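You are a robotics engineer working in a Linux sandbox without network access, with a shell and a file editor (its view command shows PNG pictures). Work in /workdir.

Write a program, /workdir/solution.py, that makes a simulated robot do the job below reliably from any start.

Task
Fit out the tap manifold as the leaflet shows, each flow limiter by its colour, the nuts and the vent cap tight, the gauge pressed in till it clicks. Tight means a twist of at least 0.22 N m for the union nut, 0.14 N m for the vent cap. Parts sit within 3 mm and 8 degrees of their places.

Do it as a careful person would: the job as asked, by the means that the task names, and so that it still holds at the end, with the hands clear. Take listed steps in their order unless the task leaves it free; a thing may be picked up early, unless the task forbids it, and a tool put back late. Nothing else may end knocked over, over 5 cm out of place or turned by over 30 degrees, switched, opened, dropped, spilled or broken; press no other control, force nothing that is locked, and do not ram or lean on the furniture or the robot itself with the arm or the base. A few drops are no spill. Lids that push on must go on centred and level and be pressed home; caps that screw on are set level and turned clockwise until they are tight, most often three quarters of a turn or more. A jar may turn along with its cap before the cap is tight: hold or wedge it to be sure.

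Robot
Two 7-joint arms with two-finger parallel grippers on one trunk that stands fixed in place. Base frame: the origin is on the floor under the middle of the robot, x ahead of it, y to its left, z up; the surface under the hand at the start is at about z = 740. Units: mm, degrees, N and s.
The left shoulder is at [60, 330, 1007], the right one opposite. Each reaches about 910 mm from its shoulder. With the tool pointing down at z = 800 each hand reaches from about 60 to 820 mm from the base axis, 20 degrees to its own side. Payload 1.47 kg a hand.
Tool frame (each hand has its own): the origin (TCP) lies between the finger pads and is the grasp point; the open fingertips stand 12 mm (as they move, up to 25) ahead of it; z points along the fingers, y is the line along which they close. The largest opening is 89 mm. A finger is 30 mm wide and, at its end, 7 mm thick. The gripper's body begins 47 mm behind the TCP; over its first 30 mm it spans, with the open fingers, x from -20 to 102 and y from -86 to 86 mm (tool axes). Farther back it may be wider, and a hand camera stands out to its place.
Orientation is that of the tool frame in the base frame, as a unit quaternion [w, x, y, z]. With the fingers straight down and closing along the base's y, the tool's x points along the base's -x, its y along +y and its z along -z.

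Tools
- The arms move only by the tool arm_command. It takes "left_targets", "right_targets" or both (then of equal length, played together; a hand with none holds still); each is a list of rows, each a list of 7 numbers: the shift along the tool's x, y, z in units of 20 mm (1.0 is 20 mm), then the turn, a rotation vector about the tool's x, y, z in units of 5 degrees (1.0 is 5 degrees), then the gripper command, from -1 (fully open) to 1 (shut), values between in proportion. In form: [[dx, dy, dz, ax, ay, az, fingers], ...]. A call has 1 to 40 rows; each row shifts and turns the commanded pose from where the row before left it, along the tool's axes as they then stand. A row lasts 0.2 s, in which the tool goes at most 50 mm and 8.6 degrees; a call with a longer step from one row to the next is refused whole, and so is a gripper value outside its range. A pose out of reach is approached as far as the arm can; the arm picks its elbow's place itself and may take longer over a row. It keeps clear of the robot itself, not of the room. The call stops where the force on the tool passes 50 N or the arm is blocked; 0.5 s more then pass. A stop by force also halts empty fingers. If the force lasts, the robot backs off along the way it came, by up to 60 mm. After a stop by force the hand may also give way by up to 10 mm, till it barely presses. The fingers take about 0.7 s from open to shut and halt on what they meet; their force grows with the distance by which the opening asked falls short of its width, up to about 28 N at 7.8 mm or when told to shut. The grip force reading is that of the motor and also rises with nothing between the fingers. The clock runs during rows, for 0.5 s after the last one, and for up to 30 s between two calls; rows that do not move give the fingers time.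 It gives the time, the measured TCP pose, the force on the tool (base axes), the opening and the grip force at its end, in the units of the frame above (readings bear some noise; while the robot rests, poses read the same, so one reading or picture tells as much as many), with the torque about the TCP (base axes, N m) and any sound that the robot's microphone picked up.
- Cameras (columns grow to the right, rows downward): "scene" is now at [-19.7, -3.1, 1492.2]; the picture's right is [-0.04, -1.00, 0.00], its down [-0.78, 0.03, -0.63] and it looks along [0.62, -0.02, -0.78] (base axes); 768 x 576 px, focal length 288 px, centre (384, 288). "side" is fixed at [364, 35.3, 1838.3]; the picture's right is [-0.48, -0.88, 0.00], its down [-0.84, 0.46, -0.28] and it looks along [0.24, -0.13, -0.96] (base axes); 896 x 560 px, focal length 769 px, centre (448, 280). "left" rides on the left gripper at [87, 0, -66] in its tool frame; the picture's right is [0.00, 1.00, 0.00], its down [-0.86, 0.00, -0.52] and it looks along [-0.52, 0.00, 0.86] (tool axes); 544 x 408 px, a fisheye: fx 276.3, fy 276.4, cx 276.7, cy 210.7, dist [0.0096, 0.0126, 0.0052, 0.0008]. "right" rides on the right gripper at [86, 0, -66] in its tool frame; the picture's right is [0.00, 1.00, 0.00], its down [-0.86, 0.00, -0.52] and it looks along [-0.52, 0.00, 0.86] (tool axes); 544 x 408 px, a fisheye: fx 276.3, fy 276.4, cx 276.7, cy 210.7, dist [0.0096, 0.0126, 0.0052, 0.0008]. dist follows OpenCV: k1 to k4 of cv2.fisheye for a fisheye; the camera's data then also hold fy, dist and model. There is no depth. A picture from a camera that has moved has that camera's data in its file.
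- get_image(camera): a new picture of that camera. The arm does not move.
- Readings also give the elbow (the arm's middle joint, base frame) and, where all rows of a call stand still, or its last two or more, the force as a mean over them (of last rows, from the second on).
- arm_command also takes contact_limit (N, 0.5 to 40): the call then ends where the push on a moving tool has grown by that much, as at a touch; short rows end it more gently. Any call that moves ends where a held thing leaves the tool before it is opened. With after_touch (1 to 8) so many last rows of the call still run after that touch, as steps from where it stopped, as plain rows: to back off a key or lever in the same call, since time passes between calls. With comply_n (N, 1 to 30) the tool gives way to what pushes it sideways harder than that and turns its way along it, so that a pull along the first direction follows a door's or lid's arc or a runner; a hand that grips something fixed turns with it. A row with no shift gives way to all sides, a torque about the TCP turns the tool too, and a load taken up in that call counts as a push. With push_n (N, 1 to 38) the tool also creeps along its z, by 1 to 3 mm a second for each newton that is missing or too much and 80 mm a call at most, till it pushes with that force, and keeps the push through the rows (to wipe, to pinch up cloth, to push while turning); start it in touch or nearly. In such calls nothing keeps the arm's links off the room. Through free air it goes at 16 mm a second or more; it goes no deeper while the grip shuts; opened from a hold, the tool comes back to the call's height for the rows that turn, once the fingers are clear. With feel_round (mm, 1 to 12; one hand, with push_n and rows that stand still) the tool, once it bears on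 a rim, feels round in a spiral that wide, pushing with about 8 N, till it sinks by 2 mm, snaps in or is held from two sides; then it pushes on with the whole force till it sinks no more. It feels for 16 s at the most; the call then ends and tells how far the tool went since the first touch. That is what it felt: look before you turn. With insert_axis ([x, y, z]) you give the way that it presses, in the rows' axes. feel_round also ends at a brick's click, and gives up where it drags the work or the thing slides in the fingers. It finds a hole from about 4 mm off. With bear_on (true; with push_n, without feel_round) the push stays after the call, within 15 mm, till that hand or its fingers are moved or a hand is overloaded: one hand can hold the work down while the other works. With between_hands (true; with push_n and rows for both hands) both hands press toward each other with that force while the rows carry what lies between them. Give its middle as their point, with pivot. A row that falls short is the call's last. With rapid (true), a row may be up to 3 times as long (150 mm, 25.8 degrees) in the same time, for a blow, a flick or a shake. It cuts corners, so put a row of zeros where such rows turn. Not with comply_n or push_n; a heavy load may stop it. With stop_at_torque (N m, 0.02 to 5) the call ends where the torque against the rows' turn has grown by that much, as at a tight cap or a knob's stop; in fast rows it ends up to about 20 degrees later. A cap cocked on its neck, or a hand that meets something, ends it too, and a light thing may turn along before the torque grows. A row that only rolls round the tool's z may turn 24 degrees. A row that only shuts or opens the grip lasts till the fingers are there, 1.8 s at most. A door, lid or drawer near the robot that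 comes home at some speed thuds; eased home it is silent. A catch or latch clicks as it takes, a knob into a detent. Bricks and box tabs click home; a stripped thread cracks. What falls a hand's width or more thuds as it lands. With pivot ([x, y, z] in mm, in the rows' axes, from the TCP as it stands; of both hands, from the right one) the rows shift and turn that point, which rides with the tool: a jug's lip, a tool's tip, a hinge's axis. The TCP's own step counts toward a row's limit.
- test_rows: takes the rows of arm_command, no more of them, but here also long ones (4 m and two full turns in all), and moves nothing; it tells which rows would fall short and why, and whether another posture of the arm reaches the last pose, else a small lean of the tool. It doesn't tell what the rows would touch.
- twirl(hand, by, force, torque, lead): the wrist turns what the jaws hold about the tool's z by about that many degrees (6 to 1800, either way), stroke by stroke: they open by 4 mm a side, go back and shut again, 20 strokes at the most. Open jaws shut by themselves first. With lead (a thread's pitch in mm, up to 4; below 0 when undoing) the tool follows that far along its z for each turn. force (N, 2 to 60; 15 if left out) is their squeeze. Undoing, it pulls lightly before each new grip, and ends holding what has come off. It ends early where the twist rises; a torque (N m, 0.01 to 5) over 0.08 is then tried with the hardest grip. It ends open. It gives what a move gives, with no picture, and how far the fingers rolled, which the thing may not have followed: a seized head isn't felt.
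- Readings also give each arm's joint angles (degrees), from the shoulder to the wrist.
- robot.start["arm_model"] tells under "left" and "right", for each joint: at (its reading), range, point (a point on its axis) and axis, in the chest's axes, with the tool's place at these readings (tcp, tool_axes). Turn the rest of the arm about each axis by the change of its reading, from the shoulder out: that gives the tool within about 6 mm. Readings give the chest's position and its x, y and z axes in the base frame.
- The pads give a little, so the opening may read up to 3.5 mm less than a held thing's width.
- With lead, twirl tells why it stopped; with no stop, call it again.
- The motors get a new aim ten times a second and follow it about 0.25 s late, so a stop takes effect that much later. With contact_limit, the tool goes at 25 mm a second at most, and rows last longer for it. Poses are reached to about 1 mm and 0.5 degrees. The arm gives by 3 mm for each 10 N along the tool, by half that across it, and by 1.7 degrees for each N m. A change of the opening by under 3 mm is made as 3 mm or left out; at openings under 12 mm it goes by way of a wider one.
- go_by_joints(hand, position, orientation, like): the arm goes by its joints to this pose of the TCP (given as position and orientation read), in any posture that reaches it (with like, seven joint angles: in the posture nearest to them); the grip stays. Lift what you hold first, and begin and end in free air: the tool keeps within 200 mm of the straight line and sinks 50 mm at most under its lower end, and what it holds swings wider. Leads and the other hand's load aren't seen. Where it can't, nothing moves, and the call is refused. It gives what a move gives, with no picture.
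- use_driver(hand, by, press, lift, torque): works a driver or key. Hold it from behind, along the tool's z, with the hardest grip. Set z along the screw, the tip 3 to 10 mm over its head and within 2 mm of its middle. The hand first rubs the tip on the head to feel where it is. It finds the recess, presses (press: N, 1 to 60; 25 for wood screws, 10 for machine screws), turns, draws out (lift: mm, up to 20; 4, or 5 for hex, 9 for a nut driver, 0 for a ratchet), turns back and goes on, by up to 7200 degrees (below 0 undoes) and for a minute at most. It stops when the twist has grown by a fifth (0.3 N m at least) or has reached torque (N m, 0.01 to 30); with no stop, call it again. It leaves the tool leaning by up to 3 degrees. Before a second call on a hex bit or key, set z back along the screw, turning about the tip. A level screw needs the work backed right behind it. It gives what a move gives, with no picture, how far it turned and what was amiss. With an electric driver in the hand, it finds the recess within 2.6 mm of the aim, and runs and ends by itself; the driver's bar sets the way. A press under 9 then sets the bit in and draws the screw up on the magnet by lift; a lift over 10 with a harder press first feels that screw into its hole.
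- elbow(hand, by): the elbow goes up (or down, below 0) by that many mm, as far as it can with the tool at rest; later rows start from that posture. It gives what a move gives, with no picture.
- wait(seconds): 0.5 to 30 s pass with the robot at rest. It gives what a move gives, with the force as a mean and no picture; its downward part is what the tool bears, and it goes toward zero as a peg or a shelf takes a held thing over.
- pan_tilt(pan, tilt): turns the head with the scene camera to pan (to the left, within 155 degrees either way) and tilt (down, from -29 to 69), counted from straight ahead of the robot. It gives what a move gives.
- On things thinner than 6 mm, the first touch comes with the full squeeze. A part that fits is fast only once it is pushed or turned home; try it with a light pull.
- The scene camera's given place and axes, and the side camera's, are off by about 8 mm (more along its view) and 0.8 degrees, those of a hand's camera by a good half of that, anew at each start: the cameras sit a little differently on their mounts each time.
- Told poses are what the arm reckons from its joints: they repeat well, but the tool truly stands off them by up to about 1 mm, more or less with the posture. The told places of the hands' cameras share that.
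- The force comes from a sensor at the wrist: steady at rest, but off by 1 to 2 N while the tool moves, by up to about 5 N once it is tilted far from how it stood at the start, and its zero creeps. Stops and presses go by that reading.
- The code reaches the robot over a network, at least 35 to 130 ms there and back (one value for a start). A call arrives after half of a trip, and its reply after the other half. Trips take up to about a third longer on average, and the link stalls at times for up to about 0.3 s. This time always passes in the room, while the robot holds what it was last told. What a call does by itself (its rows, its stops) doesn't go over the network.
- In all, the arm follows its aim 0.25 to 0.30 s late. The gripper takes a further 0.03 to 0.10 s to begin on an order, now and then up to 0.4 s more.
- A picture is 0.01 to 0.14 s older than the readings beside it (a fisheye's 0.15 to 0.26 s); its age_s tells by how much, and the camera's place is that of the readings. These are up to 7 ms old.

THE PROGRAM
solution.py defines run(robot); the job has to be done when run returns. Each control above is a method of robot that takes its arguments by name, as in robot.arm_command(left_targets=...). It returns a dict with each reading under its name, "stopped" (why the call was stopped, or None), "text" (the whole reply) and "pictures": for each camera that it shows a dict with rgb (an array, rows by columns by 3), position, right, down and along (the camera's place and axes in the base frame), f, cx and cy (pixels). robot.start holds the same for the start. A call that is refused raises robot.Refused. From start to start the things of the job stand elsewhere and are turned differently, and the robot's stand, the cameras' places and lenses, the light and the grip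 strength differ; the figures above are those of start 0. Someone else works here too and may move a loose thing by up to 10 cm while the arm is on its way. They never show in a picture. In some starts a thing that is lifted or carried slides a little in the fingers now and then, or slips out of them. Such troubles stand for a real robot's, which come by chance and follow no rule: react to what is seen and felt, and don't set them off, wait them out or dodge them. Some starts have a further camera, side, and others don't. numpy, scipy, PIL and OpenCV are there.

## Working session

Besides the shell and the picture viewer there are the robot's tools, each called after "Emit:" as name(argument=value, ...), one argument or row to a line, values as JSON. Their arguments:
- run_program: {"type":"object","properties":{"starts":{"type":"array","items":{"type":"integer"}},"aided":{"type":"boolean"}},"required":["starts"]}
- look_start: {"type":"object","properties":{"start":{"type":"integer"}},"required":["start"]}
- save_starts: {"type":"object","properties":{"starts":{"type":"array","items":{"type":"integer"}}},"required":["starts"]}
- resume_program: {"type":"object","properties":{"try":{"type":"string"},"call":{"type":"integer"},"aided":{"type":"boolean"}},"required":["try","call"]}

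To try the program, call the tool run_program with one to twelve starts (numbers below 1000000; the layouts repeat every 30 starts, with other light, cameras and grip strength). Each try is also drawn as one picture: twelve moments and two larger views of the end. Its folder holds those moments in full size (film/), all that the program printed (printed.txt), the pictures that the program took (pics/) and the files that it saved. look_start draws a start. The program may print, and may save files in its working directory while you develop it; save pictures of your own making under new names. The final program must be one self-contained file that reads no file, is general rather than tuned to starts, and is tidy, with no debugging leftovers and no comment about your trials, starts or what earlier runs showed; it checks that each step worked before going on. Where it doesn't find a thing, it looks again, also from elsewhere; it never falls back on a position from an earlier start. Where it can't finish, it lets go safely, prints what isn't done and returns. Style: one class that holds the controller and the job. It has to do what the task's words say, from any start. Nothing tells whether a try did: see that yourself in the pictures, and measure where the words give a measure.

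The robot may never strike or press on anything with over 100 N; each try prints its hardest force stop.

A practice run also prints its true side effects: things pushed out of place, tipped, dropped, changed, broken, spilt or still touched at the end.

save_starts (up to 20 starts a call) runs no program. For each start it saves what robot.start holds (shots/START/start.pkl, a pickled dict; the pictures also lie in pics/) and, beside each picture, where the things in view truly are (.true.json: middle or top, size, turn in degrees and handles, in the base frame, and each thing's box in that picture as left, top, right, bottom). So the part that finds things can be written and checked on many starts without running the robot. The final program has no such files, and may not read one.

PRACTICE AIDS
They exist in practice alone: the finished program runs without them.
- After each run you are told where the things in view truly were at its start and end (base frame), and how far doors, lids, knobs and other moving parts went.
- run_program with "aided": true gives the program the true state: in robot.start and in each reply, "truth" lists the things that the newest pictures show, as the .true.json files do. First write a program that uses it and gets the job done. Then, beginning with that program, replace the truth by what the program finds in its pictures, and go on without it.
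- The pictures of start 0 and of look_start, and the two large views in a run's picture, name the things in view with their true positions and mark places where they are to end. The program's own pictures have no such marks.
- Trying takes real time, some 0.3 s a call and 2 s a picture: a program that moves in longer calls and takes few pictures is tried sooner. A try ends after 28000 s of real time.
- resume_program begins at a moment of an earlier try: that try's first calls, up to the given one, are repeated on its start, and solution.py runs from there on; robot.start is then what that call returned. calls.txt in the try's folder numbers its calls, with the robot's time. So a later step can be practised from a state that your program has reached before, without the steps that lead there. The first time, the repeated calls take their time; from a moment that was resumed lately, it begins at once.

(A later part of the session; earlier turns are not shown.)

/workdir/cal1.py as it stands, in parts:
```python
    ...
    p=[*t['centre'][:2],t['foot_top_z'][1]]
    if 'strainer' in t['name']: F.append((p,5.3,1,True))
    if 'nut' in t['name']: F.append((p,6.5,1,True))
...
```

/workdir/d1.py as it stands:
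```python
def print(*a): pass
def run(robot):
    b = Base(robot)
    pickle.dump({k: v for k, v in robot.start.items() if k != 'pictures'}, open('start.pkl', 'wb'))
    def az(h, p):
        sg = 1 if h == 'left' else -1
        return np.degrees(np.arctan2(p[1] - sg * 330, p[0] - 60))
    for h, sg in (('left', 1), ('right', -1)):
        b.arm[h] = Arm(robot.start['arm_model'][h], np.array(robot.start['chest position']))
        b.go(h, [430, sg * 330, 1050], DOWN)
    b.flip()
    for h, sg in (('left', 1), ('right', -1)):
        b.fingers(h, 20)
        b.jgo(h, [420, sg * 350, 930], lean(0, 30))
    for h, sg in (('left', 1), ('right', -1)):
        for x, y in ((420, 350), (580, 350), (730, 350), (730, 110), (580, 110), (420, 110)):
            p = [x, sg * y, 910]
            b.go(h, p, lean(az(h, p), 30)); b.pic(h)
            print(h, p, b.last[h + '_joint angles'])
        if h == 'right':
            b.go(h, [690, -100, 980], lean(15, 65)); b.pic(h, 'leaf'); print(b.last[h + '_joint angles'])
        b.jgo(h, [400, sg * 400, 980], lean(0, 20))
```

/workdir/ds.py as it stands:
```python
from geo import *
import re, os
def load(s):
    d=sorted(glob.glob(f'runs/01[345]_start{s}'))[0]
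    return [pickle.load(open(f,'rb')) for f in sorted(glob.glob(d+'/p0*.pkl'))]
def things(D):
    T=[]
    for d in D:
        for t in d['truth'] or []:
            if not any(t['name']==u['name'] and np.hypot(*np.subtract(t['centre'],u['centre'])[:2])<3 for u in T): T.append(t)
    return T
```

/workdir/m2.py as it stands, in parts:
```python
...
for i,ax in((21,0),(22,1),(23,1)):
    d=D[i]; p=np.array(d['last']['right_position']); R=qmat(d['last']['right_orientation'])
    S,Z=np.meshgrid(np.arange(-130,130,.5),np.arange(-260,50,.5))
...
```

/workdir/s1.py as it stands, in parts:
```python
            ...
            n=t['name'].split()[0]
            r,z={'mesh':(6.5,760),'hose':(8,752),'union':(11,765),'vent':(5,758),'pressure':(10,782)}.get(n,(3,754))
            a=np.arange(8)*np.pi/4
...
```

View /workdir/tmp/a.png

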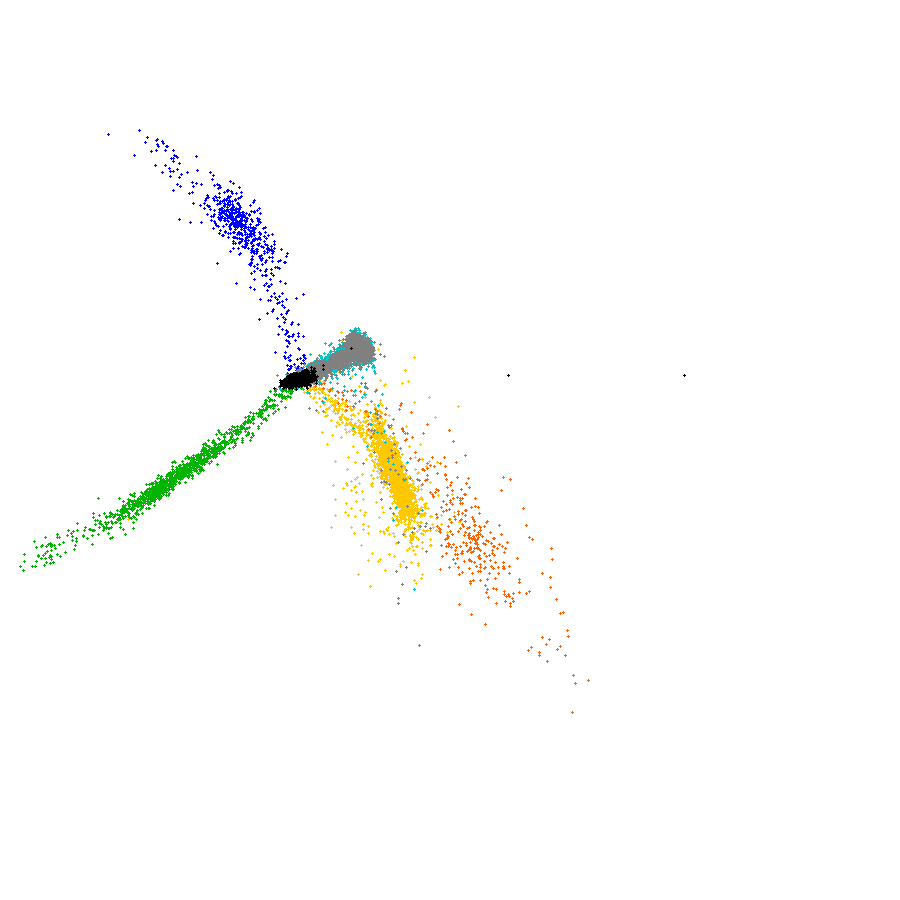

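```bash
cd /workdir; mkdir -p src; cat > src/a_head.py <<'EOF'
"""Fits out the tap manifold: strainers, flow limiters, hose tails, union nuts, gauge, vent cap."""
import itertools
from types import SimpleNamespace

import cv2
import numpy as np
from scipy import ndimage
from scipy.optimize import least_squares
from scipy.spatial.transform import Rotation

UP = np.array([0.0, 0.0, 1.0])
SIDES = {'left': 1, 'right': -1}
TABLE = 740.0
FULL_OPENING = 89.0
AREA = ((280, 960), (-560, 580))

# Hues as (direction, spread, full strength) of the log chroma (red, blue over green) less the table's.
HUES = {
    'steel': (27, 24, 0.17), 'brass': (-55, 30, 0.3), 'red': (3, 20, 0.7),
    'green': (-143, 35, 0.38), 'orange': (-40, 22, 0.62), 'blue': (108, 28, 0.45),
}

# body: cylinders as (bottom, top, radius); marks: circles on the top as (radius, brightening outward);
# grasp: height of the finger's lowest corner over the foot, and how far the axis lies ahead of it.
KINDS = {
    'strainer': SimpleNamespace(count=4, hue='steel', body=[(0, 20, 8)], marks=[(5.2, 1), (8, -1)],
                                width=16, grasp=(7.5, 5)),
    'tail': SimpleNamespace(count=4, hue='steel', body=[(0, 12, 12), (12, 40, 5.8)], marks=[(3.3, 1)],
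                            width=12, grasp=(19, 6)),
    'nut': SimpleNamespace(count=4, hue='brass', body=[(0, 25, 16.5)], marks=[(6.5, 1), (16, -1)],
                           width=33, grasp=(6, 9)),
    'gauge': SimpleNamespace(count=1, hue='steel', body=[(0, 26, 5), (26, 42, 22)], marks=[(20, -1)],
                             width=44, grasp=(27, 8)),
    'cap': SimpleNamespace(count=1, hue='red', body=[(0, 18, 13)], marks=[], width=26.5, grasp=(5, 8)),
    **{colour: SimpleNamespace(count=count, hue=colour, body=[(0, 16, 8)], marks=[(3.6, -1), (5.2, 1)],
                               width=16, grasp=(6, 4))
       for colour, count in (('green', 2), ('orange', 1), ('blue', 1))},
}

# The manifold's sockets from the gauge's end on, with their heights over the table.
SOCKET_PITCH = 66.0
SOCKET_HEIGHTS = (66.5, 75, 75, 75, 75, 64)
PORT_BORE, GAUGE_BORE = 8.85, 6.0
LEAFLET_WIDTH, LEAFLET_LENGTH, LEAFLET_LEAN = 420.0, 303.0, 30.0


class Job:
    """The controller of both arms, the hand cameras' vision, and the job itself."""

EOF
cat > src/b_geometry.py <<'EOF'
    # ---------------------------------------------------------------- geometry

    @staticmethod
    def heading(yaw):
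        return np.array([np.cos(np.radians(yaw)), np.sin(np.radians(yaw)), 0.0])

    @staticmethod
    def about_vertical(angle):
        return Rotation.from_euler('z', angle, degrees=True).as_matrix()

    @classmethod
    def attitude(cls, yaw, tilt):
        """Tool axes with the fingers leaning out along yaw by tilt, and the camera on the far side."""
        c, s = np.cos(np.radians(tilt)), np.sin(np.radians(tilt))
        return cls.about_vertical(yaw) @ np.array([[c, 0, s], [0, -1, 0], [s, 0, -c]])

    @staticmethod
    def fingertip(opening):
        """How far the fingertips stand ahead of the TCP: they swing on 55 mm links."""
        return np.sqrt(55 ** 2 - (opening / 2 - 9) ** 2) - 30

    @classmethod
    def gripper_boxes(cls, opening):
        """The hand as boxes (low corner, high corner) in the tool frame."""
        tip, half = cls.fingertip(opening), opening / 2
        finger = [(half, half + 7.5, 12, 0), (half, half + 14, 45, 12),
                  (half - 8, half + 30, 58, 45), (half - 8, half + 50, 100, 58)]
        boxes = [[(-15, min(side * inner, side * outer), tip - back), (15, max(side * inner, side * outer), tip - front)]
                 for inner, outer, back, front in finger for side in (1, -1)]
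        boxes += [[(-24, -55, -155), (30, 55, -47)], [(-44, -44, -260), (44, 44, -150)],
                  [(30, -22, -100), (112, 22, -60)]]
        return np.array(boxes, float)

    @staticmethod
    def circle(radius, count=16):
        angles = np.linspace(0, 2 * np.pi, count, endpoint=False)
        return radius * np.stack([np.cos(angles), np.sin(angles), np.zeros(count)], -1)

    @staticmethod
    def grid(centre, half, step):
        """A level square of points round the centre; rows run along x, columns along y."""
        offsets = np.arange(-round(half / step), round(half / step) + 1) * step
        x, y = np.meshgrid(offsets, offsets, indexing='ij')
        return np.asarray(centre, float) + np.stack([x, y, 0 * x], -1)

    @staticmethod
    def area_grid(height, step):
        x, y = np.meshgrid(np.arange(*AREA[0], step), np.arange(*AREA[1], step), indexing='ij')
        return np.stack([x, y, np.full(x.shape, height)], -1).astype(float)

    @staticmethod
    def apart(a, b):
        """The level distance between points."""
        return np.linalg.norm((np.asarray(a) - np.asarray(b))[..., :2], axis=-1)

EOF
cat > src/c_pictures.py <<'EOF'
    # ---------------------------------------------------------------- pictures

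    def make_view(self, hand, picture):
        """A picture with its brightness and its colour relative to the table's, less what the hand hides."""
        axes = np.stack([picture['right'], picture['down'], picture['along']], 1)
        view = SimpleNamespace(hand=hand, lens=picture, told=(np.array(picture['position'], float), axes), hues={})
        self.place_camera(view, self.mounts[hand])
        logs = np.log(cv2.GaussianBlur(picture['rgb'].astype(np.float32), (0, 0), 0.7) + 6)
        hidden = np.zeros(logs.shape[:2], np.uint8)
        position, attitude = self.pose(hand)
        fill = np.array(list(itertools.product(np.linspace(0, 1, 5), repeat=3)))
        for low, high in self.gripper_boxes(self.reading[hand + '_opening'])[:-2]:
            points = position + (low + fill * (high - low)) @ attitude.T
            points = points[(points - view.position) @ view.axes[:, 2] > 10]
            cv2.fillConvexPoly(hidden, cv2.convexHull(self.project(view, points).astype(np.int32)), 1)
        rows, columns = np.indices(hidden.shape)
        in_lens = np.hypot(columns - picture['cx'], rows - picture['cy']) < 1.05 * picture['f']
        view.clear = (in_lens & (cv2.dilate(hidden, np.ones((9, 9), np.uint8)) == 0)).astype(np.float32)
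        colour = np.dstack([logs[..., 0] - logs[..., 1], logs[..., 2] - logs[..., 1], logs.mean(-1)])
        pixels = colour[::4, ::4][view.clear[::4, ::4] > 0]
        greenish = (pixels[:, 0] + pixels[:, 1] < -0.15) & (abs(pixels[:, 0] - pixels[:, 1]) < 0.45)
        colour -= np.median(pixels[greenish] if greenish.any() else pixels, 0)
        view.light = np.ascontiguousarray(colour[..., 2])
        view.strength = np.hypot(colour[..., 0], colour[..., 1])
        view.direction = np.degrees(np.arctan2(colour[..., 1], colour[..., 0]))
        return view

    @staticmethod
    def place_camera(view, mount):
        """Corrects the told place of the camera by the shift, turn and zoom of its mount."""
        position, axes = view.told
        view.position = position + axes @ mount[:3]
        view.axes = axes @ cv2.Rodrigues(np.radians(mount[3:6]))[0]
        view.zoom = 1 + mount[6] / 100

    @staticmethod
    def project(view, points):
        x, y, z = np.moveaxis((np.asarray(points, float) - view.position) @ view.axes, -1, 0)
        off = np.maximum(np.hypot(x, y), 1e-9)
        angle = np.arctan2(off, z)
        scale = view.zoom * angle * np.polyval([*view.lens['dist'][::-1], 1], angle ** 2) / off
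        return np.stack([view.lens['cx'] + view.lens['f'] * x * scale,
                         view.lens['cy'] + view.lens['fy'] * y * scale], -1)

    @staticmethod
    def unproject(view, pixel, height):
        """The point at this height that the pixel shows."""
        x = (pixel[0] - view.lens['cx']) / view.lens['f'] / view.zoom
        y = (pixel[1] - view.lens['cy']) / view.lens['fy'] / view.zoom
        angle = bent = max(np.hypot(x, y), 1e-9)
        for _ in range(6):
            angle = bent / np.polyval([*view.lens['dist'][::-1], 1], angle ** 2)
        ray = view.axes @ [x * np.sin(angle) / bent, y * np.sin(angle) / bent, np.cos(angle)]
        return view.position + ray * (height - view.position[2]) / min(ray[2], -1e-3)

    def sample(self, view, points, *layers):
        """Each layer's values at a two-dimensional array of points."""
        pixels = self.project(view, points).astype(np.float32)
        return [cv2.remap(layer, pixels, None, cv2.INTER_LINEAR) for layer in layers]

    @staticmethod
    def hue(view, name):
        """How far each pixel is of this hue, from 0 to 1; 'any' is all that differs from the table."""
        if name not in view.hues:
            if name == 'any':
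                layer = np.maximum((view.strength - 0.07) / 0.08, (view.light - 0.3) / 0.2)
            elif name == 'white':
                layer = np.minimum(Job.hue(view, 'steel'), view.light / 0.2 + 0.25)
            else:
                direction, spread, full = HUES[name]
                off = abs((view.direction - direction + 180) % 360 - 180) / spread
                layer = np.clip((view.strength / full - 0.3) / 0.7, 0, 1) * np.clip(2.5 - 2 * off, 0, 1)
            view.hues[name] = np.clip(layer, 0, 1).astype(np.float32)
        return view.hues[name]

    def match_outline(self, view, layer, body, foot, axes=np.eye(3), slack=6.0):
        """Fits the outline of a turned body to a layer; gives the score and the foot, or None if out of view."""
        middle = foot + axes[:, 2] * body[-1][1] / 2
        scale = view.lens['f'] / np.linalg.norm(middle - view.position)
        hulls = [self.project(view, foot + np.vstack([self.circle(radius) + z * UP for z in ends]) @ axes.T)
                 for *ends, radius in body]
        band, reach = int(np.ceil(4 * scale)), int(np.ceil(slack * scale))
        low = np.floor(np.vstack(hulls).min(0)).astype(int) - band - 1
        high = np.ceil(np.vstack(hulls).max(0)).astype(int) + band + 2
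        if min(low - reach) < 0 or (high + reach > layer.shape[::-1]).any():
            return None
        inside = np.zeros((high - low)[::-1], np.uint8)
        for hull in hulls:
            cv2.fillConvexPoly(inside, cv2.convexHull(((hull - low) * 16).astype(np.int32)), 1, shift=4)
        if view.clear[low[1]:high[1], low[0]:high[0]][inside > 0].mean() < 0.9:
            return None
        outside = cv2.dilate(inside, cv2.getStructuringElement(cv2.MORPH_ELLIPSE, (2 * band + 1,) * 2)) - inside
        weights = (inside / inside.sum() - outside / outside.sum()).astype(np.float32)
        window = np.s_[low[1] - reach:high[1] + reach, low[0] - reach:high[0] + reach]
        _, score, _, best = cv2.minMaxLoc(cv2.matchTemplate(layer[window] * view.clear[window], weights, cv2.TM_CCORR))
        found = self.unproject(view, self.project(view, middle) + best - reach, middle[2])
        return score, foot + found - middle

    def match_circles(self, view, centre, marks, slack=3.0, layer=None):
        """Fits level concentric edges near the centre; gives the score (1 at best) and their centre."""
        step = 0.25
        size = max(radius for radius, _ in marks) + 2
        points = self.grid(centre, size + slack, step)
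        patch, = self.sample(view, points, view.light if layer is None else layer)
        slopes = [ndimage.gaussian_filter(patch, 0.4 / step, order=order) / step for order in ((1, 0), (0, 1))]
        steepness = np.hypot(np.hypot(*slopes), 0.12)
        offsets = self.grid((0, 0, 0), size, step)
        distance = np.maximum(self.apart(offsets, (0, 0, 0)), step)
        rings = [(np.exp(-((distance - radius) / 0.6) ** 2), sign) for radius, sign in marks]
        weights = sum(sign * ring / ring.sum() for ring, sign in rings) / len(marks)
        scores = sum(cv2.matchTemplate(slope / steepness, (weights * offsets[..., axis] / distance).astype(np.float32),
                                       cv2.TM_CCORR) for axis, slope in enumerate(slopes))
        peak = np.maximum(scores - scores.max() + 0.1 * abs(scores.max()) + 1e-6, 0)
        labels, _ = ndimage.label(peak)
        middle = np.array(ndimage.center_of_mass(peak, labels, labels.flat[scores.argmax()]))
        return float(scores.max()), centre + np.append((middle - (len(scores) - 1) / 2) * step, 0)

EOF
cat > src/d_finding.py <<'EOF'
    # ---------------------------------------------------------------- finding things

    def mosaic(self, views, height, step, layer_of, steepest=45):
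        """The mean over the views of a layer on a level plane of the work area."""
        points = self.area_grid(height, step)
        total, weight = 0, 1e-3
        for view in views:
            values, clear = self.sample(view, points, layer_of(view), view.clear)
            slant = self.apart(points, view.position) / (view.position[2] - height) / np.tan(np.radians(steepest))
            share = clear * np.clip(1.5 - slant, 0.01, 1)
            total, weight = total + share * values, weight + share
        return points, (total / weight).astype(np.float32)

    @staticmethod
    def blob_filter(image, radius):
        """The mean over a disc less the mean over the band round it."""
        size = int(radius * 1.5) + 2
        distance = np.hypot(*np.mgrid[-size:size + 1, -size:size + 1])
        disc, band = distance <= radius, (distance > radius) & (distance <= size)
        return cv2.filter2D(image, -1, (disc / disc.sum() - band / band.sum()).astype(np.float32))

    def find_manifold(self, views):
        """The six sockets: a row of four dark bores in brass, with a smaller bore at the gauge's end."""
        step = 2.0
        points, brass = self.mosaic(views, TABLE + SOCKET_HEIGHTS[1], step, lambda view: self.hue(view, 'brass'))
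        _, dark = self.mosaic(views, TABLE + SOCKET_HEIGHTS[1], step, lambda view: np.clip(-view.light - 0.4, 0, 1))
        bores = np.maximum(self.blob_filter(dark, PORT_BORE / step), 0) * cv2.blur(brass, (15, 15))
        bores = cv2.dilate(bores, np.ones((3, 3), np.uint8))
        places = (np.arange(6) - 2.5) * SOCKET_PITCH
        best = (0, None, None)
        for yaw in range(0, 180, 2):
            shifts = np.round(np.outer(places[1:5], self.heading(yaw)[:2]) / step).astype(int)
            row = np.sqrt([np.roll(bores, -shift, (0, 1)) for shift in shifts]).mean(0)
            if row.max() > best[0]:
                best = (row.max(), points.reshape(-1, 3)[row.argmax()], yaw)
        score, centre, yaw = best
        if score < 0.2:
            return None
        sockets = centre * [1, 1, 0] + np.outer(places, self.heading(yaw))
        sockets[:, 2] = TABLE + np.array(SOCKET_HEIGHTS)
        ends = [max(self.match_circles(view, end, [(GAUGE_BORE, 1)], 8)[0] for view in self.nearest(views, end, 3))
                for end in sockets[[0, 5]]]
        if ends[1] > ends[0]:
            sockets[:, :2] = sockets[::-1, :2].copy()
        return sockets

    def nearest(self, views, point, count):
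        """The views that show the point most nearly from above."""
        seen = [view for view in views if self.sample(view, self.grid(point, 12, 12), view.clear)[0].min() > 0.5]
        return sorted(seen, key=lambda view: self.apart(view.position, point))[:count]

    def on_leaflet(self, leaflet, across, up):
        """Points of the leaflet (x, y and yaw of its foot's middle), to the right of and up from that middle."""
        lean = np.radians(LEAFLET_LEAN)
        slope = self.heading(leaflet[2]) * np.sin(lean) + UP * np.cos(lean)
        return (np.array([leaflet[0], leaflet[1], TABLE + 4]) + np.multiply.outer(across, self.heading(leaflet[2] - 90))
                + np.multiply.outer(up, slope))

    def find_leaflet(self, views):
        """The leaflet's foot: the near edge of the white sheet behind the manifold."""
        step, half = 3.0, LEAFLET_WIDTH / 2
        points, white = self.mosaic(views, TABLE + 4, step, lambda view: self.hue(view, 'steel'))
        middle = self.sockets.mean(0)
        behind = (points[..., 0] > middle[0] + 40) & (abs(points[..., 1] - middle[1]) < half)
        offsets = self.grid((0, 0, 0), half + 45, step)
        best = (0, None)
        for yaw in np.arange(-30, 30.1, 1.5):
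            depth, across = offsets @ self.heading(yaw), abs(offsets @ self.heading(yaw - 90))
            sheet = (depth > 0) & (depth < 12) & (across < half)
            before = (depth < 0) & (depth > -12) & (across < half)
            beside = (depth > 0) & (depth < 12) & (across > half) & (across < half + 25)
            weights = sheet / sheet.sum() - before / before.sum() - 0.2 * beside / beside.sum()
            scores = cv2.filter2D(white, -1, weights.astype(np.float32), borderType=cv2.BORDER_CONSTANT) * behind
            if scores.max() > best[0]:
                best = (scores.max(), np.append(points.reshape(-1, 3)[scores.argmax(), :2], yaw))
        return best[1] if best[0] > 0.4 else None

    def fixed_ground(self, points):
        """Whether the manifold's body or the leaflet stands there."""
        along = (self.sockets[5] - self.sockets[0]) * [1, 1, 0] / (5 * SOCKET_PITCH)
        offset = points - self.sockets.mean(0)
        manifold = (abs(offset @ along) < 200) & (abs(offset @ np.cross(along, UP)) < 20)
        offset = points - self.on_leaflet(self.leaflet, 0, 0)
        return manifold | ((offset @ self.heading(self.leaflet[2]) > 0)
                           & (abs(offset @ self.heading(self.leaflet[2] - 90)) < LEAFLET_WIDTH / 2))

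    def match_part(self, view, kind, foot, slack=6.0):
        """Fits an upright part's outline; of the gauge, that of its white dial."""
        if kind == 'gauge':
            return self.match_outline(view, self.hue(view, 'white'), [(41, 42, 20)], foot, slack=slack)
        return self.match_outline(view, self.hue(view, KINDS[kind].hue), KINDS[kind].body, foot, slack=slack)

    def find_parts(self, views):
        """All upright parts on the table: blobs of their hue whose outlines fit in several views."""
        step, found = 2.0, []
        for kind, spec in KINDS.items():
            _, top, radius = max(spec.body, key=lambda cylinder: cylinder[2])
            hue = 'white' if kind == 'gauge' else spec.hue
            points, plane = self.mosaic(views, TABLE + top - 3, step, lambda view: self.hue(view, hue))
            blobs = self.blob_filter(plane, radius / step)
            peaks = (blobs > 0.15) & (blobs == ndimage.maximum_filter(blobs, 9)) & ~self.fixed_ground(points)
            for point in points[peaks]:
                foot = np.append(point[:2], TABLE)
                fits = [self.match_part(view, kind, foot) for view in self.nearest(views, point, 4)]
                fits = sorted(filter(None, fits), key=lambda fit: -fit[0])[:3]
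                if fits:
                    scores, feet = map(np.array, zip(*fits))
                    foot = np.average(feet, 0, np.maximum(scores, 0.01))
                    score = scores.mean() - 0.02 * self.apart(feet, foot).mean() - 0.05 * (3 - len(fits))
                    found.append(SimpleNamespace(kind=kind, foot=foot, score=score))
        parts = []
        for part in sorted(found, key=lambda part: -part.score):
            if part.score > 0.2 and all(self.apart(part.foot, other.foot) > 18 for other in parts):
                parts.append(part)
        return parts

EOF
cat > off.py <<'EOF'
from ds import *
import time
ns={}
exec(''.join(open(f).read() for f in sorted(glob.glob('src/[a-y]_*.py'))),ns)
globals().update({k:v for k,v in ns.items() if not k.startswith('__')})
class Off(Job):
    def __init__(s):
        s.mounts={'left':np.zeros(7),'right':np.zeros(7)}
    def pose(s,h):
        q=s.reading[h+'_orientation']
        return np.array(s.reading[h+'_position']),Rot.from_quat([*q[1:],q[0]]).as_matrix()
    def views(s,D):
        out=[]
        for d in D:
            s.reading=d['last']; h=min(('left','right'),key=lambda h:np.linalg.norm(np.subtract(d['last'][h+'_position'],d['pic']['position'])))
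            out.append(s.make_view(h,d['pic']))
        return out
def kind(t):
    n=t['name'].split()[0]; return {'mesh':'strainer','hose':'tail','union':'nut','vent':'cap','pressure':'gauge'}.get(n,n)
EOF
cat > t1.py <<'EOF'
from off import *
import sys
for s in map(int,sys.argv[1:]) if sys.argv[1:] else range(30,60):
    D=load(s); T=things(D); j=Off(); t=time.time(); V=j.views(D[:12])
    j.sockets=j.find_manifold(V); j.leaflet=j.find_leaflet(V); P=j.find_parts(V)
    tr={};fa={};err=[]
    for p in P:
        m=[t for t in T if kind(t)==p.kind and j.apart(t['centre'],p.foot)<8]
        if m: err.append(j.apart(m[0]['centre'],p.foot))
        first=p.kind in('gauge','cap') and p.kind not in tr
        (tr if m or first else fa).setdefault(p.kind,[]).append(p)
    print(s,j.sockets[0,:2].round(),j.sockets[5,:2].round(),j.leaflet,'err %.1f'%max(err),' '.join('%s%s %.2f/%.2f'%(k[:3],'' if len(tr.get(k,[]))==KINDS[k].count else '!!!',min([p.score for p in tr.get(k,[])],default=0),max([p.score for p in fa.get(k,[])],default=0)) for k in KINDS),'%.1fs'%(time.time()-t))
EOF
python t1.py
```

```text
30 [688.  75.] [ 688. -255.] [820.  -53.    7.5] err 5.0 str 0.62/0.40 tai 0.52/0.39 nut 0.71/0.23 gau 0.80/0.65 cap 0.76/0.00 gre 0.80/0.40 ora!!! 0.00/0.49 blu 0.70/0.00 4.3s
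31 [686. 171.] [ 686. -159.] [778.  40.  -3.] err 6.2 str 0.65/0.39 tai 0.57/0.34 nut 0.79/0.28 gau 0.70/0.60 cap 0.79/0.00 gre 0.81/0.27 ora 0.81/0.28 blu 0.81/0.00 4.3s
32 [684. 175.] [ 684. -155.] [838. -65.   3.] err 3.3 str 0.63/0.43 tai!!! 0.63/0.26 nut 0.72/0.36 gau 0.68/0.63 cap 0.77/0.00 gre 0.78/0.32 ora 0.79/0.00 blu 0.83/0.00 4.1s
33 [686. 123.] [ 686. -207.] [832.  43.   6.] err 6.0 str 0.53/0.45 tai 0.70/0.34 nut 0.80/0.32 gau 0.71/0.59 cap 0.81/0.00 gre 0.79/0.37 ora 0.83/0.42 blu 0.81/0.00 4.0s
34 [696. 229.] [ 684. -101.] [817.    1.   -1.5] err 7.1 str!!! 0.62/0.65 tai!!! 0.72/0.71 nut 0.76/0.26 gau 0.71/0.60 cap 0.78/0.00 gre 0.80/0.00 ora 0.75/0.23 blu 0.82/0.00 4.1s
35 [696. 219.] [ 696. -111.] [754. -80.  -3.] err 7.8 str!!! 0.37/0.72 tai!!! 0.00/0.70 nut!!! 0.57/0.54 gau 0.69/0.59 cap 0.70/0.00 gre 0.70/0.00 ora 0.84/0.00 blu!!! 0.00/0.65 3.9s
36 [700. 175.] [ 676. -155.] [826.  31.  -3.] err 7.6 str!!! 0.60/0.53 tai!!! 0.60/0.57 nut 0.67/0.40 gau 0.66/0.46 cap 0.77/0.00 gre 0.78/0.28 ora 0.54/0.00 blu 0.77/0.00 3.5s
37 [684. 221.] [ 684. -109.] [820.   79.    4.5] err 7.8 str 0.56/0.45 tai 0.62/0.32 nut 0.81/0.30 gau 0.67/0.59 cap 0.80/0.00 gre!!! 0.85/0.78 ora!!! 0.00/0.74 blu 0.82/0.00 3.8s
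38 [682. 177.] [ 682. -153.] [784.  13.   0.] err 6.9 str 0.61/0.48 tai 0.60/0.22 nut 0.67/0.36 gau 0.77/0.59 cap 0.69/0.00 gre 0.78/0.29 ora 0.78/0.00 blu 0.85/0.00 3.7s
39 [688. 175.] [ 688. -155.] [835. -26.   0.] err 5.6 str 0.54/0.41 tai 0.52/0.31 nut!!! 0.80/0.78 gau 0.82/0.52 cap 0.76/0.00 gre 0.80/0.30 ora 0.77/0.00 blu 0.79/0.00 3.6s
40 [688. 277.] [688. -53.] [835. 154.   0.] err 6.5 str 0.64/0.46 tai 0.61/0.39 nut 0.51/0.31 gau 0.84/0.53 cap 0.56/0.00 gre 0.73/0.00 ora 0.66/0.00 blu 0.71/0.00 3.7s
41 [738. 175.] [ 738. -155.] [805. -41.   0.] err 6.1 str 0.61/0.48 tai 0.65/0.29 nut 0.65/0.36 gau 0.64/0.50 cap 0.62/0.00 gre 0.74/0.33 ora 0.82/0.00 blu 0.78/0.00 4.3s
42 [740. 225.] [ 740. -105.] [877.  76.   3.] err 6.8 str 0.62/0.38 tai 0.57/0.40 nut 0.62/0.35 gau 0.66/0.41 cap 0.78/0.00 gre 0.63/0.00 ora 0.54/0.00 blu 0.76/0.00 3.7s
43 [696. 223.] [ 684. -107.] [820.  28.   3.] err 7.3 str 0.58/0.35 tai 0.58/0.42 nut 0.63/0.25 gau 0.74/0.52 cap 0.63/0.00 gre 0.78/0.00 ora 0.79/0.00 blu 0.82/0.00 3.8s
44 [686.  71.] [ 686. -259.] [ 823. -188.    6.] err 5.1 str 0.56/0.39 tai 0.62/0.37 nut 0.76/0.36 gau 0.76/0.59 cap 0.70/0.00 gre 0.77/0.42 ora 0.66/0.47 blu 0.83/0.00 4.4s
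45 [694. 177.] [ 682. -153.] [820. -62.   0.] err 7.5 str 0.68/0.41 tai 0.67/0.35 nut 0.82/0.38 gau 0.71/0.57 cap 0.77/0.00 gre 0.82/0.32 ora 0.80/0.00 blu 0.84/0.00 4.4s
46 [680.  77.] [ 680. -253.] [ 820.  -128.    -7.5] err 6.6 str 0.59/0.43 tai!!! 0.55/0.67 nut 0.60/0.33 gau 0.76/0.70 cap 0.62/0.00 gre 0.71/0.37 ora!!! 0.00/0.47 blu 0.81/0.00 4.7s
47 [684. 125.] [ 684. -205.] [ 793. -158.    9.] err 6.8 str 0.67/0.41 tai 0.68/0.29 nut 0.72/0.27 gau 0.75/0.55 cap 0.77/0.00 gre 0.85/0.36 ora 0.73/0.47 blu 0.81/0.00 4.1s
48 [688. 275.] [688. -55.] [841.  28.   0.] err 5.6 str!!! 0.62/0.45 tai 0.56/0.31 nut 0.77/0.31 gau 0.70/0.49 cap 0.72/0.00 gre 0.85/0.00 ora 0.75/0.00 blu 0.85/0.00 4.0s
49 [688. 273.] [688. -57.] [847.  94.   0.] err 7.4 str 0.57/0.35 tai!!! 0.64/0.52 nut!!! 0.60/0.67 gau 0.73/0.47 cap 0.63/0.00 gre!!! 0.77/0.80 ora!!! 0.00/0.80 blu 0.79/0.00 3.3s
50 [686. 221.] [ 686. -109.] [757. -47.   0.] err 6.3 str 0.63/0.40 tai 0.62/0.33 nut 0.78/0.29 gau 0.70/0.59 cap 0.66/0.00 gre 0.83/0.00 ora!!! 0.00/0.53 blu 0.80/0.00 4.2s
51 [732. 117.] [ 732. -213.] [883.  -50.   -1.5] err 7.7 str 0.42/0.47 tai 0.64/0.30 nut!!! 0.76/0.86 gau 0.67/0.55 cap 0.77/0.00 gre 0.71/0.35 ora 0.76/0.45 blu!!! 0.00/0.83 3.7s
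52 [686.  77.] [ 686. -253.] [ 793.  -104.    -4.5] err 7.0 str 0.44/0.42 tai 0.57/0.36 nut 0.63/0.31 gau 0.88/0.65 cap 0.66/0.00 gre 0.76/0.44 ora 0.74/0.44 blu 0.77/0.00 4.0s
53 [696. 123.] [ 684. -207.] [772.  16.  -3.] err 6.0 str!!! 0.60/0.59 tai!!! 0.00/0.69 nut 0.74/0.36 gau 0.71/0.47 cap 0.80/0.00 gre!!! 0.00/0.80 ora 0.82/0.33 blu 0.68/0.00 3.7s
54 [690. 175.] [ 690. -155.] [814.   58.   -1.5] err 7.9 str 0.61/0.47 tai 0.69/0.36 nut 0.77/0.35 gau 0.65/0.49 cap 0.78/0.00 gre 0.79/0.35 ora 0.72/0.29 blu 0.86/0.00 3.8s
55 [682. 173.] [ 682. -157.] [817. -26.  -3.] err 7.1 str 0.61/0.34 tai 0.63/0.37 nut 0.72/0.26 gau 0.78/0.37 cap 0.73/0.00 gre 0.64/0.37 ora 0.59/0.23 blu 0.84/0.00 4.1s
56 [688.  73.] [ 676. -257.] [ 793. -215.   12.] err 7.4 str 0.39/0.40 tai 0.67/0.37 nut 0.71/0.42 gau 0.79/0.32 cap 0.77/0.00 gre 0.81/0.42 ora 0.72/0.46 blu 0.85/0.00 4.0s
57 [686. 221.] [ 698. -109.] [835.  55.   0.] err 7.9 str!!! 0.74/0.61 tai!!! 0.72/0.78 nut!!! 0.78/0.82 gau 0.72/0.38 cap 0.74/0.00 gre!!! 0.00/0.85 ora 0.79/0.00 blu 0.82/0.00 4.0s
58 [738. 177.] [ 726. -153.] [823.  -53.   -4.5] err 8.0 str 0.62/0.38 tai 0.41/0.34 nut!!! 0.66/0.79 gau 0.64/0.50 cap 0.67/0.00 gre!!! 0.81/0.83 ora!!! 0.00/0.84 blu 0.85/0.00 3.3s
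59 [684. 177.] [ 684. -153.] [844.  64.   0.] err 4.5 str 0.63/0.39 tai 0.62/0.29 nut 0.78/0.35 gau 0.86/0.54 cap 0.80/0.00 gre 0.77/0.37 ora 0.72/0.00 blu 0.76/0.00 3.7s
```

```bash
cd /workdir; cut -c1-150 runs/012*/printed.txt | awk 'NR<=9 || NR>=17' | cut -c1-140; cut -c1-150 runs/011*/printed.txt | tail -5; cat > t2.py <<'EOF'
from off import *
import sys
ims=[]
for s in map(int,sys.argv[1:]):
    D=load(s); j=Off(); V=j.views(D[:12])
    j.sockets=j.find_manifold(V); j.leaflet=j.find_leaflet(V)
    im=np.dstack([j.mosaic(V,744,1.5,lambda v:v.lens['rgb'][...,k].astype(np.float32),25)[1] for k in (2,1,0)]).astype(np.uint8).copy()
    px=lambda p:(int((p[1]-AREA[1][0])/1.5),int((p[0]-AREA[0][0])/1.5))
    cv2.line(im,px(j.on_leaflet(j.leaflet,-210,0)),px(j.on_leaflet(j.leaflet,210,0)),(0,0,255),1)
    for p in j.sockets: cv2.circle(im,px(p),3,(255,0,255),1)
    ims.append(im[::-1,::-1][:280,40:-40])
cv2.imwrite('tmp/a.png',np.vstack([np.hstack(ims[i:i+2]) for i in range(0,len(ims),2)]))
EOF
python t2.py 35 50 32 56 48 51
```

```text
push 3 l [683.8  82.2 863.8] e [0. 0. 0.] F [0.3, -0.2, 2.7] T [0.05, 0.07, -0.04] op 44.4 27.9  []
push 6 l [683.8  82.1 863.8] e [ 0.  -0.1  0. ] F [-0.9, 0.2, 5.4] T [0.08, 0.12, -0.04] op 44.4 27.3  []
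push 10 l [684.   81.8 863.7] e [ 0.2 -0.4 -0.1] F [-2.7, 0.8, 9.2] T [0.11, 0.2, -0.03] op 44.4 28.0  []
push 15 l [684.5  80.3 863.6] e [ 0.7 -1.9 -0.2] F [-2.6, 0.0, 14.3] T [0.06, 0.16, -0.04] op 44.4 27.4  []
push 20 l [685.6  78.1 862.8] e [ 1.8 -4.1 -1. ] F [-1.8, -1.9, 19.0] T [-0.02, 0.09, -0.05] op 44.4 27.8  []
push 28 l [682.5  79.1 847.5] e [ -1.3  -3.1 -16.3] F [-12.1, 3.7, 28.2] T [-0.17, 0.61, -0.1] op 44.4 27.6  ['heard: snap']
turn yaw -4.2 r [ 683.9 -254.6  837.4] e [-0.6  1.1 -0.4] F [-4.0, 1.1, 4.6] T [-0.05, 0.21, 0.01] op 26.8 28.1  []
turn yaw -58.3 r [ 684.7 -253.5  837.6] e [-0.09  2.25 -0.2 ] F [-1.3, 2.2, 3.1] T [-0.02, 0.16, 0.0] op 26.8 27.7  []
turn yaw -58.2 r [ 683.2 -251.   834.4] e [-1.5  2.5 -2.7] F [-4.0, 6.6, -0.2] T [0.11, 0.11, 0.0] op 26.8 27.8  []
turn yaw -48.0 r [ 682.1 -250.5  834.8] e [-2.6  3.   1.7] F [0.1, 1.2, -0.1] T [-0.03, 0.09, -0.21] op 26.4 27.8 stopped in row 17 (right h
turn yaw -50.3 r [ 682.3 -250.4  834.8] e [-0.09 -0.02  0.  ] F [0.5, 0.6, 0.0] T [-0.05, 0.11, 0.17] op 26.4 27.6  []
turn yaw -53.5 r [ 682.5 -250.2  834.8] e [-0.19  0.07  0.  ] F [0.5, 0.3, 0.1] T [-0.08, 0.06, 0.19] op 26.4 28.1  []
turn yaw -56.2 r [ 682.6 -250.3  834.5] e [-0.39 -0.12 -0.3 ] F [0.6, 0.7, -0.2] T [-0.07, 0.09, 0.22] op 26.4 28.0  []
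turn yaw -59.4 r [ 682.9 -250.1  834.4] e [-0.4  0.  -0.4] F [0.5, 0.9, -0.1] T [-0.08, 0.13, 0.19] op 26.4 28.1  []
turn yaw -61.8 r [ 683.1 -250.1  834.6] e [-0.51 -0.06 -0.2 ] F [-1.1, 0.0, 0.6] T [-0.06, 0.04, 0.48] op 26.4 28.1  []
turn yaw -64.5 r [ 683.4 -250.1  834.6] e [-0.52 -0.1  -0.2 ] F [-0.6, -0.5, 0.3] T [-0.1, 0.11, 0.57] op 26.8 27.7  []
turn yaw -67.9 r [ 683.9 -249.8  834.6] e [-0.34  0.17 -0.2 ] F [-0.3, 0.1, 0.1] T [-0.06, 0.09, 0.43] op 26.8 27.6  []
turn yaw -71.1 r [ 684.4 -250.2  834.6] e [-0.15 -0.24 -0.2 ] F [0.2, 0.1, -0.1] T [-0.1, 0.18, 0.32] op 26.8 27.7  []
down l [825.  248.6 796.8] e [-0.08 -0.02  0.69] F [0.3, 0.2, 0.4] T [0.01, 0.05, -0.03] op 64.0 0.1  []
shut l [825.  248.6 796.7] e [-0.08 -0.02  0.59] F [0.3, 0.1, 0.4] T [0.0, 0.05, -0.03] op 44.4 28.0  []
hover l [682.4  81.7 879.3] e [-0.62 -0.46  0.19] F [0.0, -0.1, -0.5] T [0.04, -0.02, -0.03] op 44.4 27.6  []
in l [683.6  82.1 863.7] e [ 0.58 -0.06 29.59] F [0.6, -0.2, 0.6] T [0.07, 0.05, -0.03] op 44.4 28.2 stopped in row 4 (left hand): the force on the to
[683.02  82.16 859.11]
```

View /workdir/tmp/a.png

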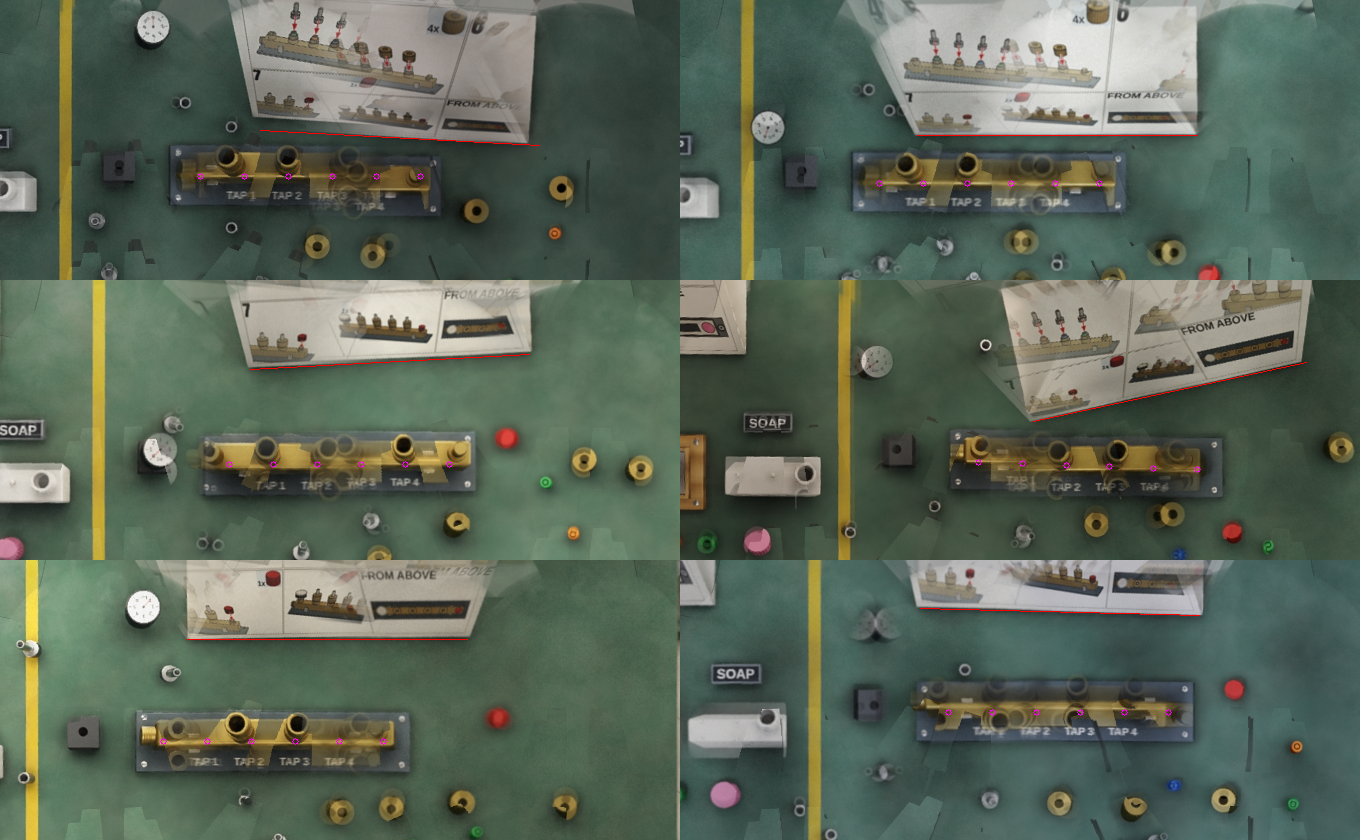

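```bash
cd /workdir; python - <<'EOF'
import re
p='src/a_head.py'; s=open(p).read()
s=s.replace('''# The manifold's sockets''','''# Each kind at its socket, as heights over the socket's top: where its foot first has to find its way,
# how far it is then led in, and where it comes to rest. guide: the circles to aim at, and their height.
FITS = {
    'strainer': SimpleNamespace(entry=0, led=-5, rest=-24, guide=([(8.85, 1)], 0)),
    'tail': SimpleNamespace(entry=12, led=5, rest=3, guide=([(3.6, -1), (5.2, 1)], 12)),
    'nut': SimpleNamespace(entry=43, led=12, rest=-6.5, guide=([(3.3, 1)], 43)),
    'gauge': SimpleNamespace(entry=0, led=-4, rest=-14.5, guide=([(6.0, 1)], 0)),
    'cap': SimpleNamespace(entry=4, led=4, rest=-6, guide=None),
    **{colour: SimpleNamespace(entry=0, led=-3, rest=-4, guide=([(8.85, 1)], 0)) for colour in COLOURS},
}
TIGHT = {'nut': 0.22, 'cap': 0.14}
THREAD_PITCH = 2.0

# The manifold's sockets''')
s=s.replace('''# Hues as''','''COLOURS = {'green': 2, 'orange': 1, 'blue': 1}

# Hues as''').replace('''(('green', 2), ('orange', 1), ('blue', 1))''','COLOURS.items()').replace("580))\n\nCOL","580))\nCOL")
s=s.replace('''LEAFLET_LEAN = 420.0, 303.0, 30.0
''','''LEAFLET_LEAN = 420.0, 303.0, 30.0
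# Step 3 on the leaflet, from its foot's middle: the key's swatches and the limiters drawn over the four taps.
LEAFLET_KEY = {'blue': (135, 265), 'orange': (162, 265), 'green': (189, 265)}
LEAFLET_TAPS = ((105, 242), (123, 239), (142, 237), (161, 235))


class Setback(Exception):
    """A step did not work out."""
''').replace('''"""A step did not work out."""

''','''"""A step did not work out."""

''')
s+='''    def __init__(self, robot):
        self.robot = robot
        self.reading = robot.start
        self.aim = {hand: self.pose(hand) for hand in SIDES}
        self.opening = dict.fromkeys(SIDES, FULL_OPENING)
        self.mounts = {hand: np.zeros(7) for hand in SIDES}
        self.parked = set()
        self.sounds = ''
        self.surveys = 0
        self.sockets = self.leaflet = self.held = None
        self.own_sockets = {}
        self.fitted = [[] for _ in SOCKET_HEIGHTS]
        self.parts = []
        self.scenery = np.empty((0, 3))

'''
open(p,'w').write(s)
p='src/d_finding.py'; s=open(p).read()
s=s.replace('''        points, white = self.mosaic(views, TABLE + 4, step, lambda view: self.hue(view, 'steel'))
        middle = self.sockets.mean(0)
''','''        middle = self.sockets.mean(0)
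        views = [view for view in views if view.position[0] > middle[0] - 20]
        points, white = self.mosaic(views, TABLE + 4, step, lambda view: self.hue(view, 'steel'))
''')
s=s.replace('''    def fixed_ground(self, points):
        """Whether the manifold's body or the leaflet stands there."""
        along = (self.sockets[5] - self.sockets[0]) * [1, 1, 0] / (5 * SOCKET_PITCH)
        offset = points - self.sockets.mean(0)
        manifold = (abs(offset @ along) < 200) & (abs(offset @ np.cross(along, UP)) < 20)
        offset = points - self.on_leaflet(self.leaflet, 0, 0)
        return manifold | ((offset @ self.heading(self.leaflet[2]) > 0)
                           & (abs(offset @ self.heading(self.leaflet[2] - 90)) < LEAFLET_WIDTH / 2))
''','''    def manifold_axes(self):
        along = (self.sockets[5] - self.sockets[0]) * [1, 1, 0]
        along /= np.linalg.norm(along)
        return np.array([along, np.cross(UP, along)])

    def on_manifold(self, points, half_width):
        along, across = np.moveaxis((points - self.sockets.mean(0)) @ self.manifold_axes().T, -1, 0)
        return (abs(along) < 165 + half_width) & (abs(across) < half_width)

    def under_leaflet(self, points, margin=0.0):
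        offset = points - self.on_leaflet(self.leaflet, 0, 0)
        return ((offset @ self.heading(self.leaflet[2]) > -margin)
                & (abs(offset @ self.heading(self.leaflet[2] - 90)) < LEAFLET_WIDTH / 2 + margin))
''').replace(''' & ~self.fixed_ground(points)
''','''
            peaks &= ~self.on_manifold(points, 30) & ~self.under_leaflet(points)
''')
s+='''    def find_scenery(self, views, parts):
        """Points that fill all else that stands on the table: what no view sees the table through."""
        solid, filled = True, []
        for height in range(6, 90, 7):
            points, share = self.mosaic(views, TABLE + height, 4.0, lambda view: self.hue(view, 'any'))
            solid = solid & (share > 0.93)
            filled.append(solid)
        other = filled[1] & ~self.on_manifold(points, 52) & ~self.under_leaflet(points, 10)
        for part in parts:
            other &= self.apart(points, part.foot) > max(radius for *_, radius in KINDS[part.kind].body) + 6
        layers = [layer & other for layer in filled] + [np.zeros_like(other)]
        shells = [points[layer & ~ndimage.binary_erosion(layer & above)] * [1, 1, 0] + (TABLE + 6 + 7 * level) * UP
                  for level, (layer, above) in enumerate(zip(layers, layers[1:]))]
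        return np.vstack(shells)

    def calibrate(self, hand, views):
        """Fits this hand's camera mount, and the manifold's place, to the port bores in its views."""
        views = [view for view in views if view.hand == hand]
        middle = self.sockets.mean(0) * [1, 1, 0]

        def sockets_of(guess):
            return middle + np.append(guess[7:9], 0) + (self.sockets - middle) @ self.about_vertical(guess[9]).T

        def misses(guess):
            for view in views:
                self.place_camera(view, guess[:7])
            sockets = sockets_of(guess)
            pixels = [self.project(view, sockets[port]) - pixel for view, port, pixel in sightings]
            return np.concatenate([*pixels, guess[:7] / [8, 8, 8, 1.2, 1.2, 1.2, 1]])

        guess = np.append(self.mounts[hand], (0, 0, 0))
        for slack in (14, 4):
            sightings = []
            for view, port in itertools.product(views, range(1, 5)):
                bore = sockets_of(guess)[port]
                if self.nearest([view], bore, 1) and self.apart(view.position, bore) < 0.8 * (view.position - bore)[2]:
                    score, centre = self.match_circles(view, bore, [(PORT_BORE, 1)], slack)
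                    if score > 0.5:
                        sightings.append((view, port, self.project(view, centre)))
            if len(sightings) < 6:
                raise Setback(f'the {hand} camera does not see the ports')
            guess = least_squares(misses, guess, loss='soft_l1', f_scale=0.7).x
            misses(guess)
        self.mounts[hand], self.own_sockets[hand] = guess[:7], sockets_of(guess)

    def limiter_order(self, view):
        """The colours that the leaflet draws over the four taps, or None if they are not plain."""
        step = 0.5
        across, up = np.meshgrid(np.arange(70, 220, step), np.arange(205, 295, step), indexing='ij')
        patch, = self.sample(view, self.on_leaflet(self.leaflet, across, up), view.lens['rgb'])
        logs = np.log(patch.astype(np.float32) + 6)
        logs -= np.median(logs, (0, 1))
        chroma = logs - logs.mean(-1, keepdims=True)
        tints = {'blue': chroma[..., 2] - chroma[..., :2].max(-1), 'orange': chroma[..., 0] - chroma[..., 1:].max(-1),
                 'green': chroma[..., 1] - chroma[..., ::2].max(-1)}

        def around(colour, place, size, reach):
            layer = ndimage.gaussian_filter(tints[colour], size / step)
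            cell = np.subtract(place, (across[0, 0], up[0, 0])) / step
            offsets = np.mgrid[-reach:reach + 0.1:step, -reach:reach + 0.1:step] / step
            return ndimage.map_coordinates(layer, offsets + cell[:, None, None], order=1)

        key = np.min([around(colour, place, 3, 20) for colour, place in LEAFLET_KEY.items()], 0)
        shift = np.array(np.unravel_index(key.argmax(), key.shape)) * step - 20
        seen = [{colour: around(colour, shift + place, 1.2, 1).mean() for colour in COLOURS} for place in LEAFLET_TAPS]
        order = [max(tap, key=tap.get) for tap in seen]
        plain = key.max() > 0.08 and all(order.count(colour) == count for colour, count in COLOURS.items())
        return order if plain else None

'''
open(p,'w').write(s)
EOF
cat > t3.py <<'EOF'
from off import *
ims=[]
for s in range(30,60):
    D=load(s); j=Off(); V=j.views(D); j.own_sockets={}
    j.sockets=j.find_manifold(V[:12]); j.leaflet=j.find_leaflet(V[:12])
    v=V[12]
    a,u=np.meshgrid(np.arange(70,220,.5),np.arange(295,205,-.5))
    im,=j.sample(v,j.on_leaflet(j.leaflet,a,u),v.lens['rgb']); im=im[...,::-1].copy()
    for p in list(LEAFLET_KEY.values())+list(LEAFLET_TAPS): cv2.circle(im,(int((p[0]-70)*2),int((295-p[1])*2)),1,(255,0,255),-1)
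    ims.append(im)
    o=j.limiter_order(v); print(s,j.leaflet,o and ''.join(c[0] for c in o),end='; ')
cv2.imwrite('tmp/a.png',np.vstack([np.hstack(ims[i:i+5]) for i in range(0,len(ims),5)]))
EOF
python t3.py
```

```text
30 [820. -47.   6.] gobg; 31 [778.  40.  -3.] gobg; 32 [841. -71.   3.] gobg; 33 [832.  46.   6.] gobg; 34 [817.   -2.   -1.5] gobg; 35 [754. -83.  -3.] gobg; 36 [826.   31.   -1.5] gobg; 37 [820.   76.    4.5] gobg; 38 [784.  13.   0.] gobg; 39 [835. -23.   0.] gobg; 40 [835. 157.   0.] gobg; 41 [802. -41.   0.] gobg; 42 [877.   88.    1.5] gobg; 43 [820.  28.   3.] gobg; 44 [ 823. -188.    6.] None; 45 [820. -62.   0.] gobg; 46 [ 820.  -125.    -7.5] None; 47 [ 793. -158.    9.] gobg; 48 [841.  28.   0.] gobg; 49 [847.  94.   0.] gobg; 50 [757. -47.   0.] gobg; 51 [883.  -50.   -1.5] gobg; 52 [ 790.  -113.    -4.5] gobg; 53 [772.   16.   -1.5] gobg; 54 [817.   64.   -1.5] None; 55 [820. -23.  -3.] gobg; 56 [ 793. -212.   12.] None; 57 [838.  58.   0.] gobg; 58 [826.  -53.   -4.5] gobg; 59 [844.  64.   0.] gobg; 
```

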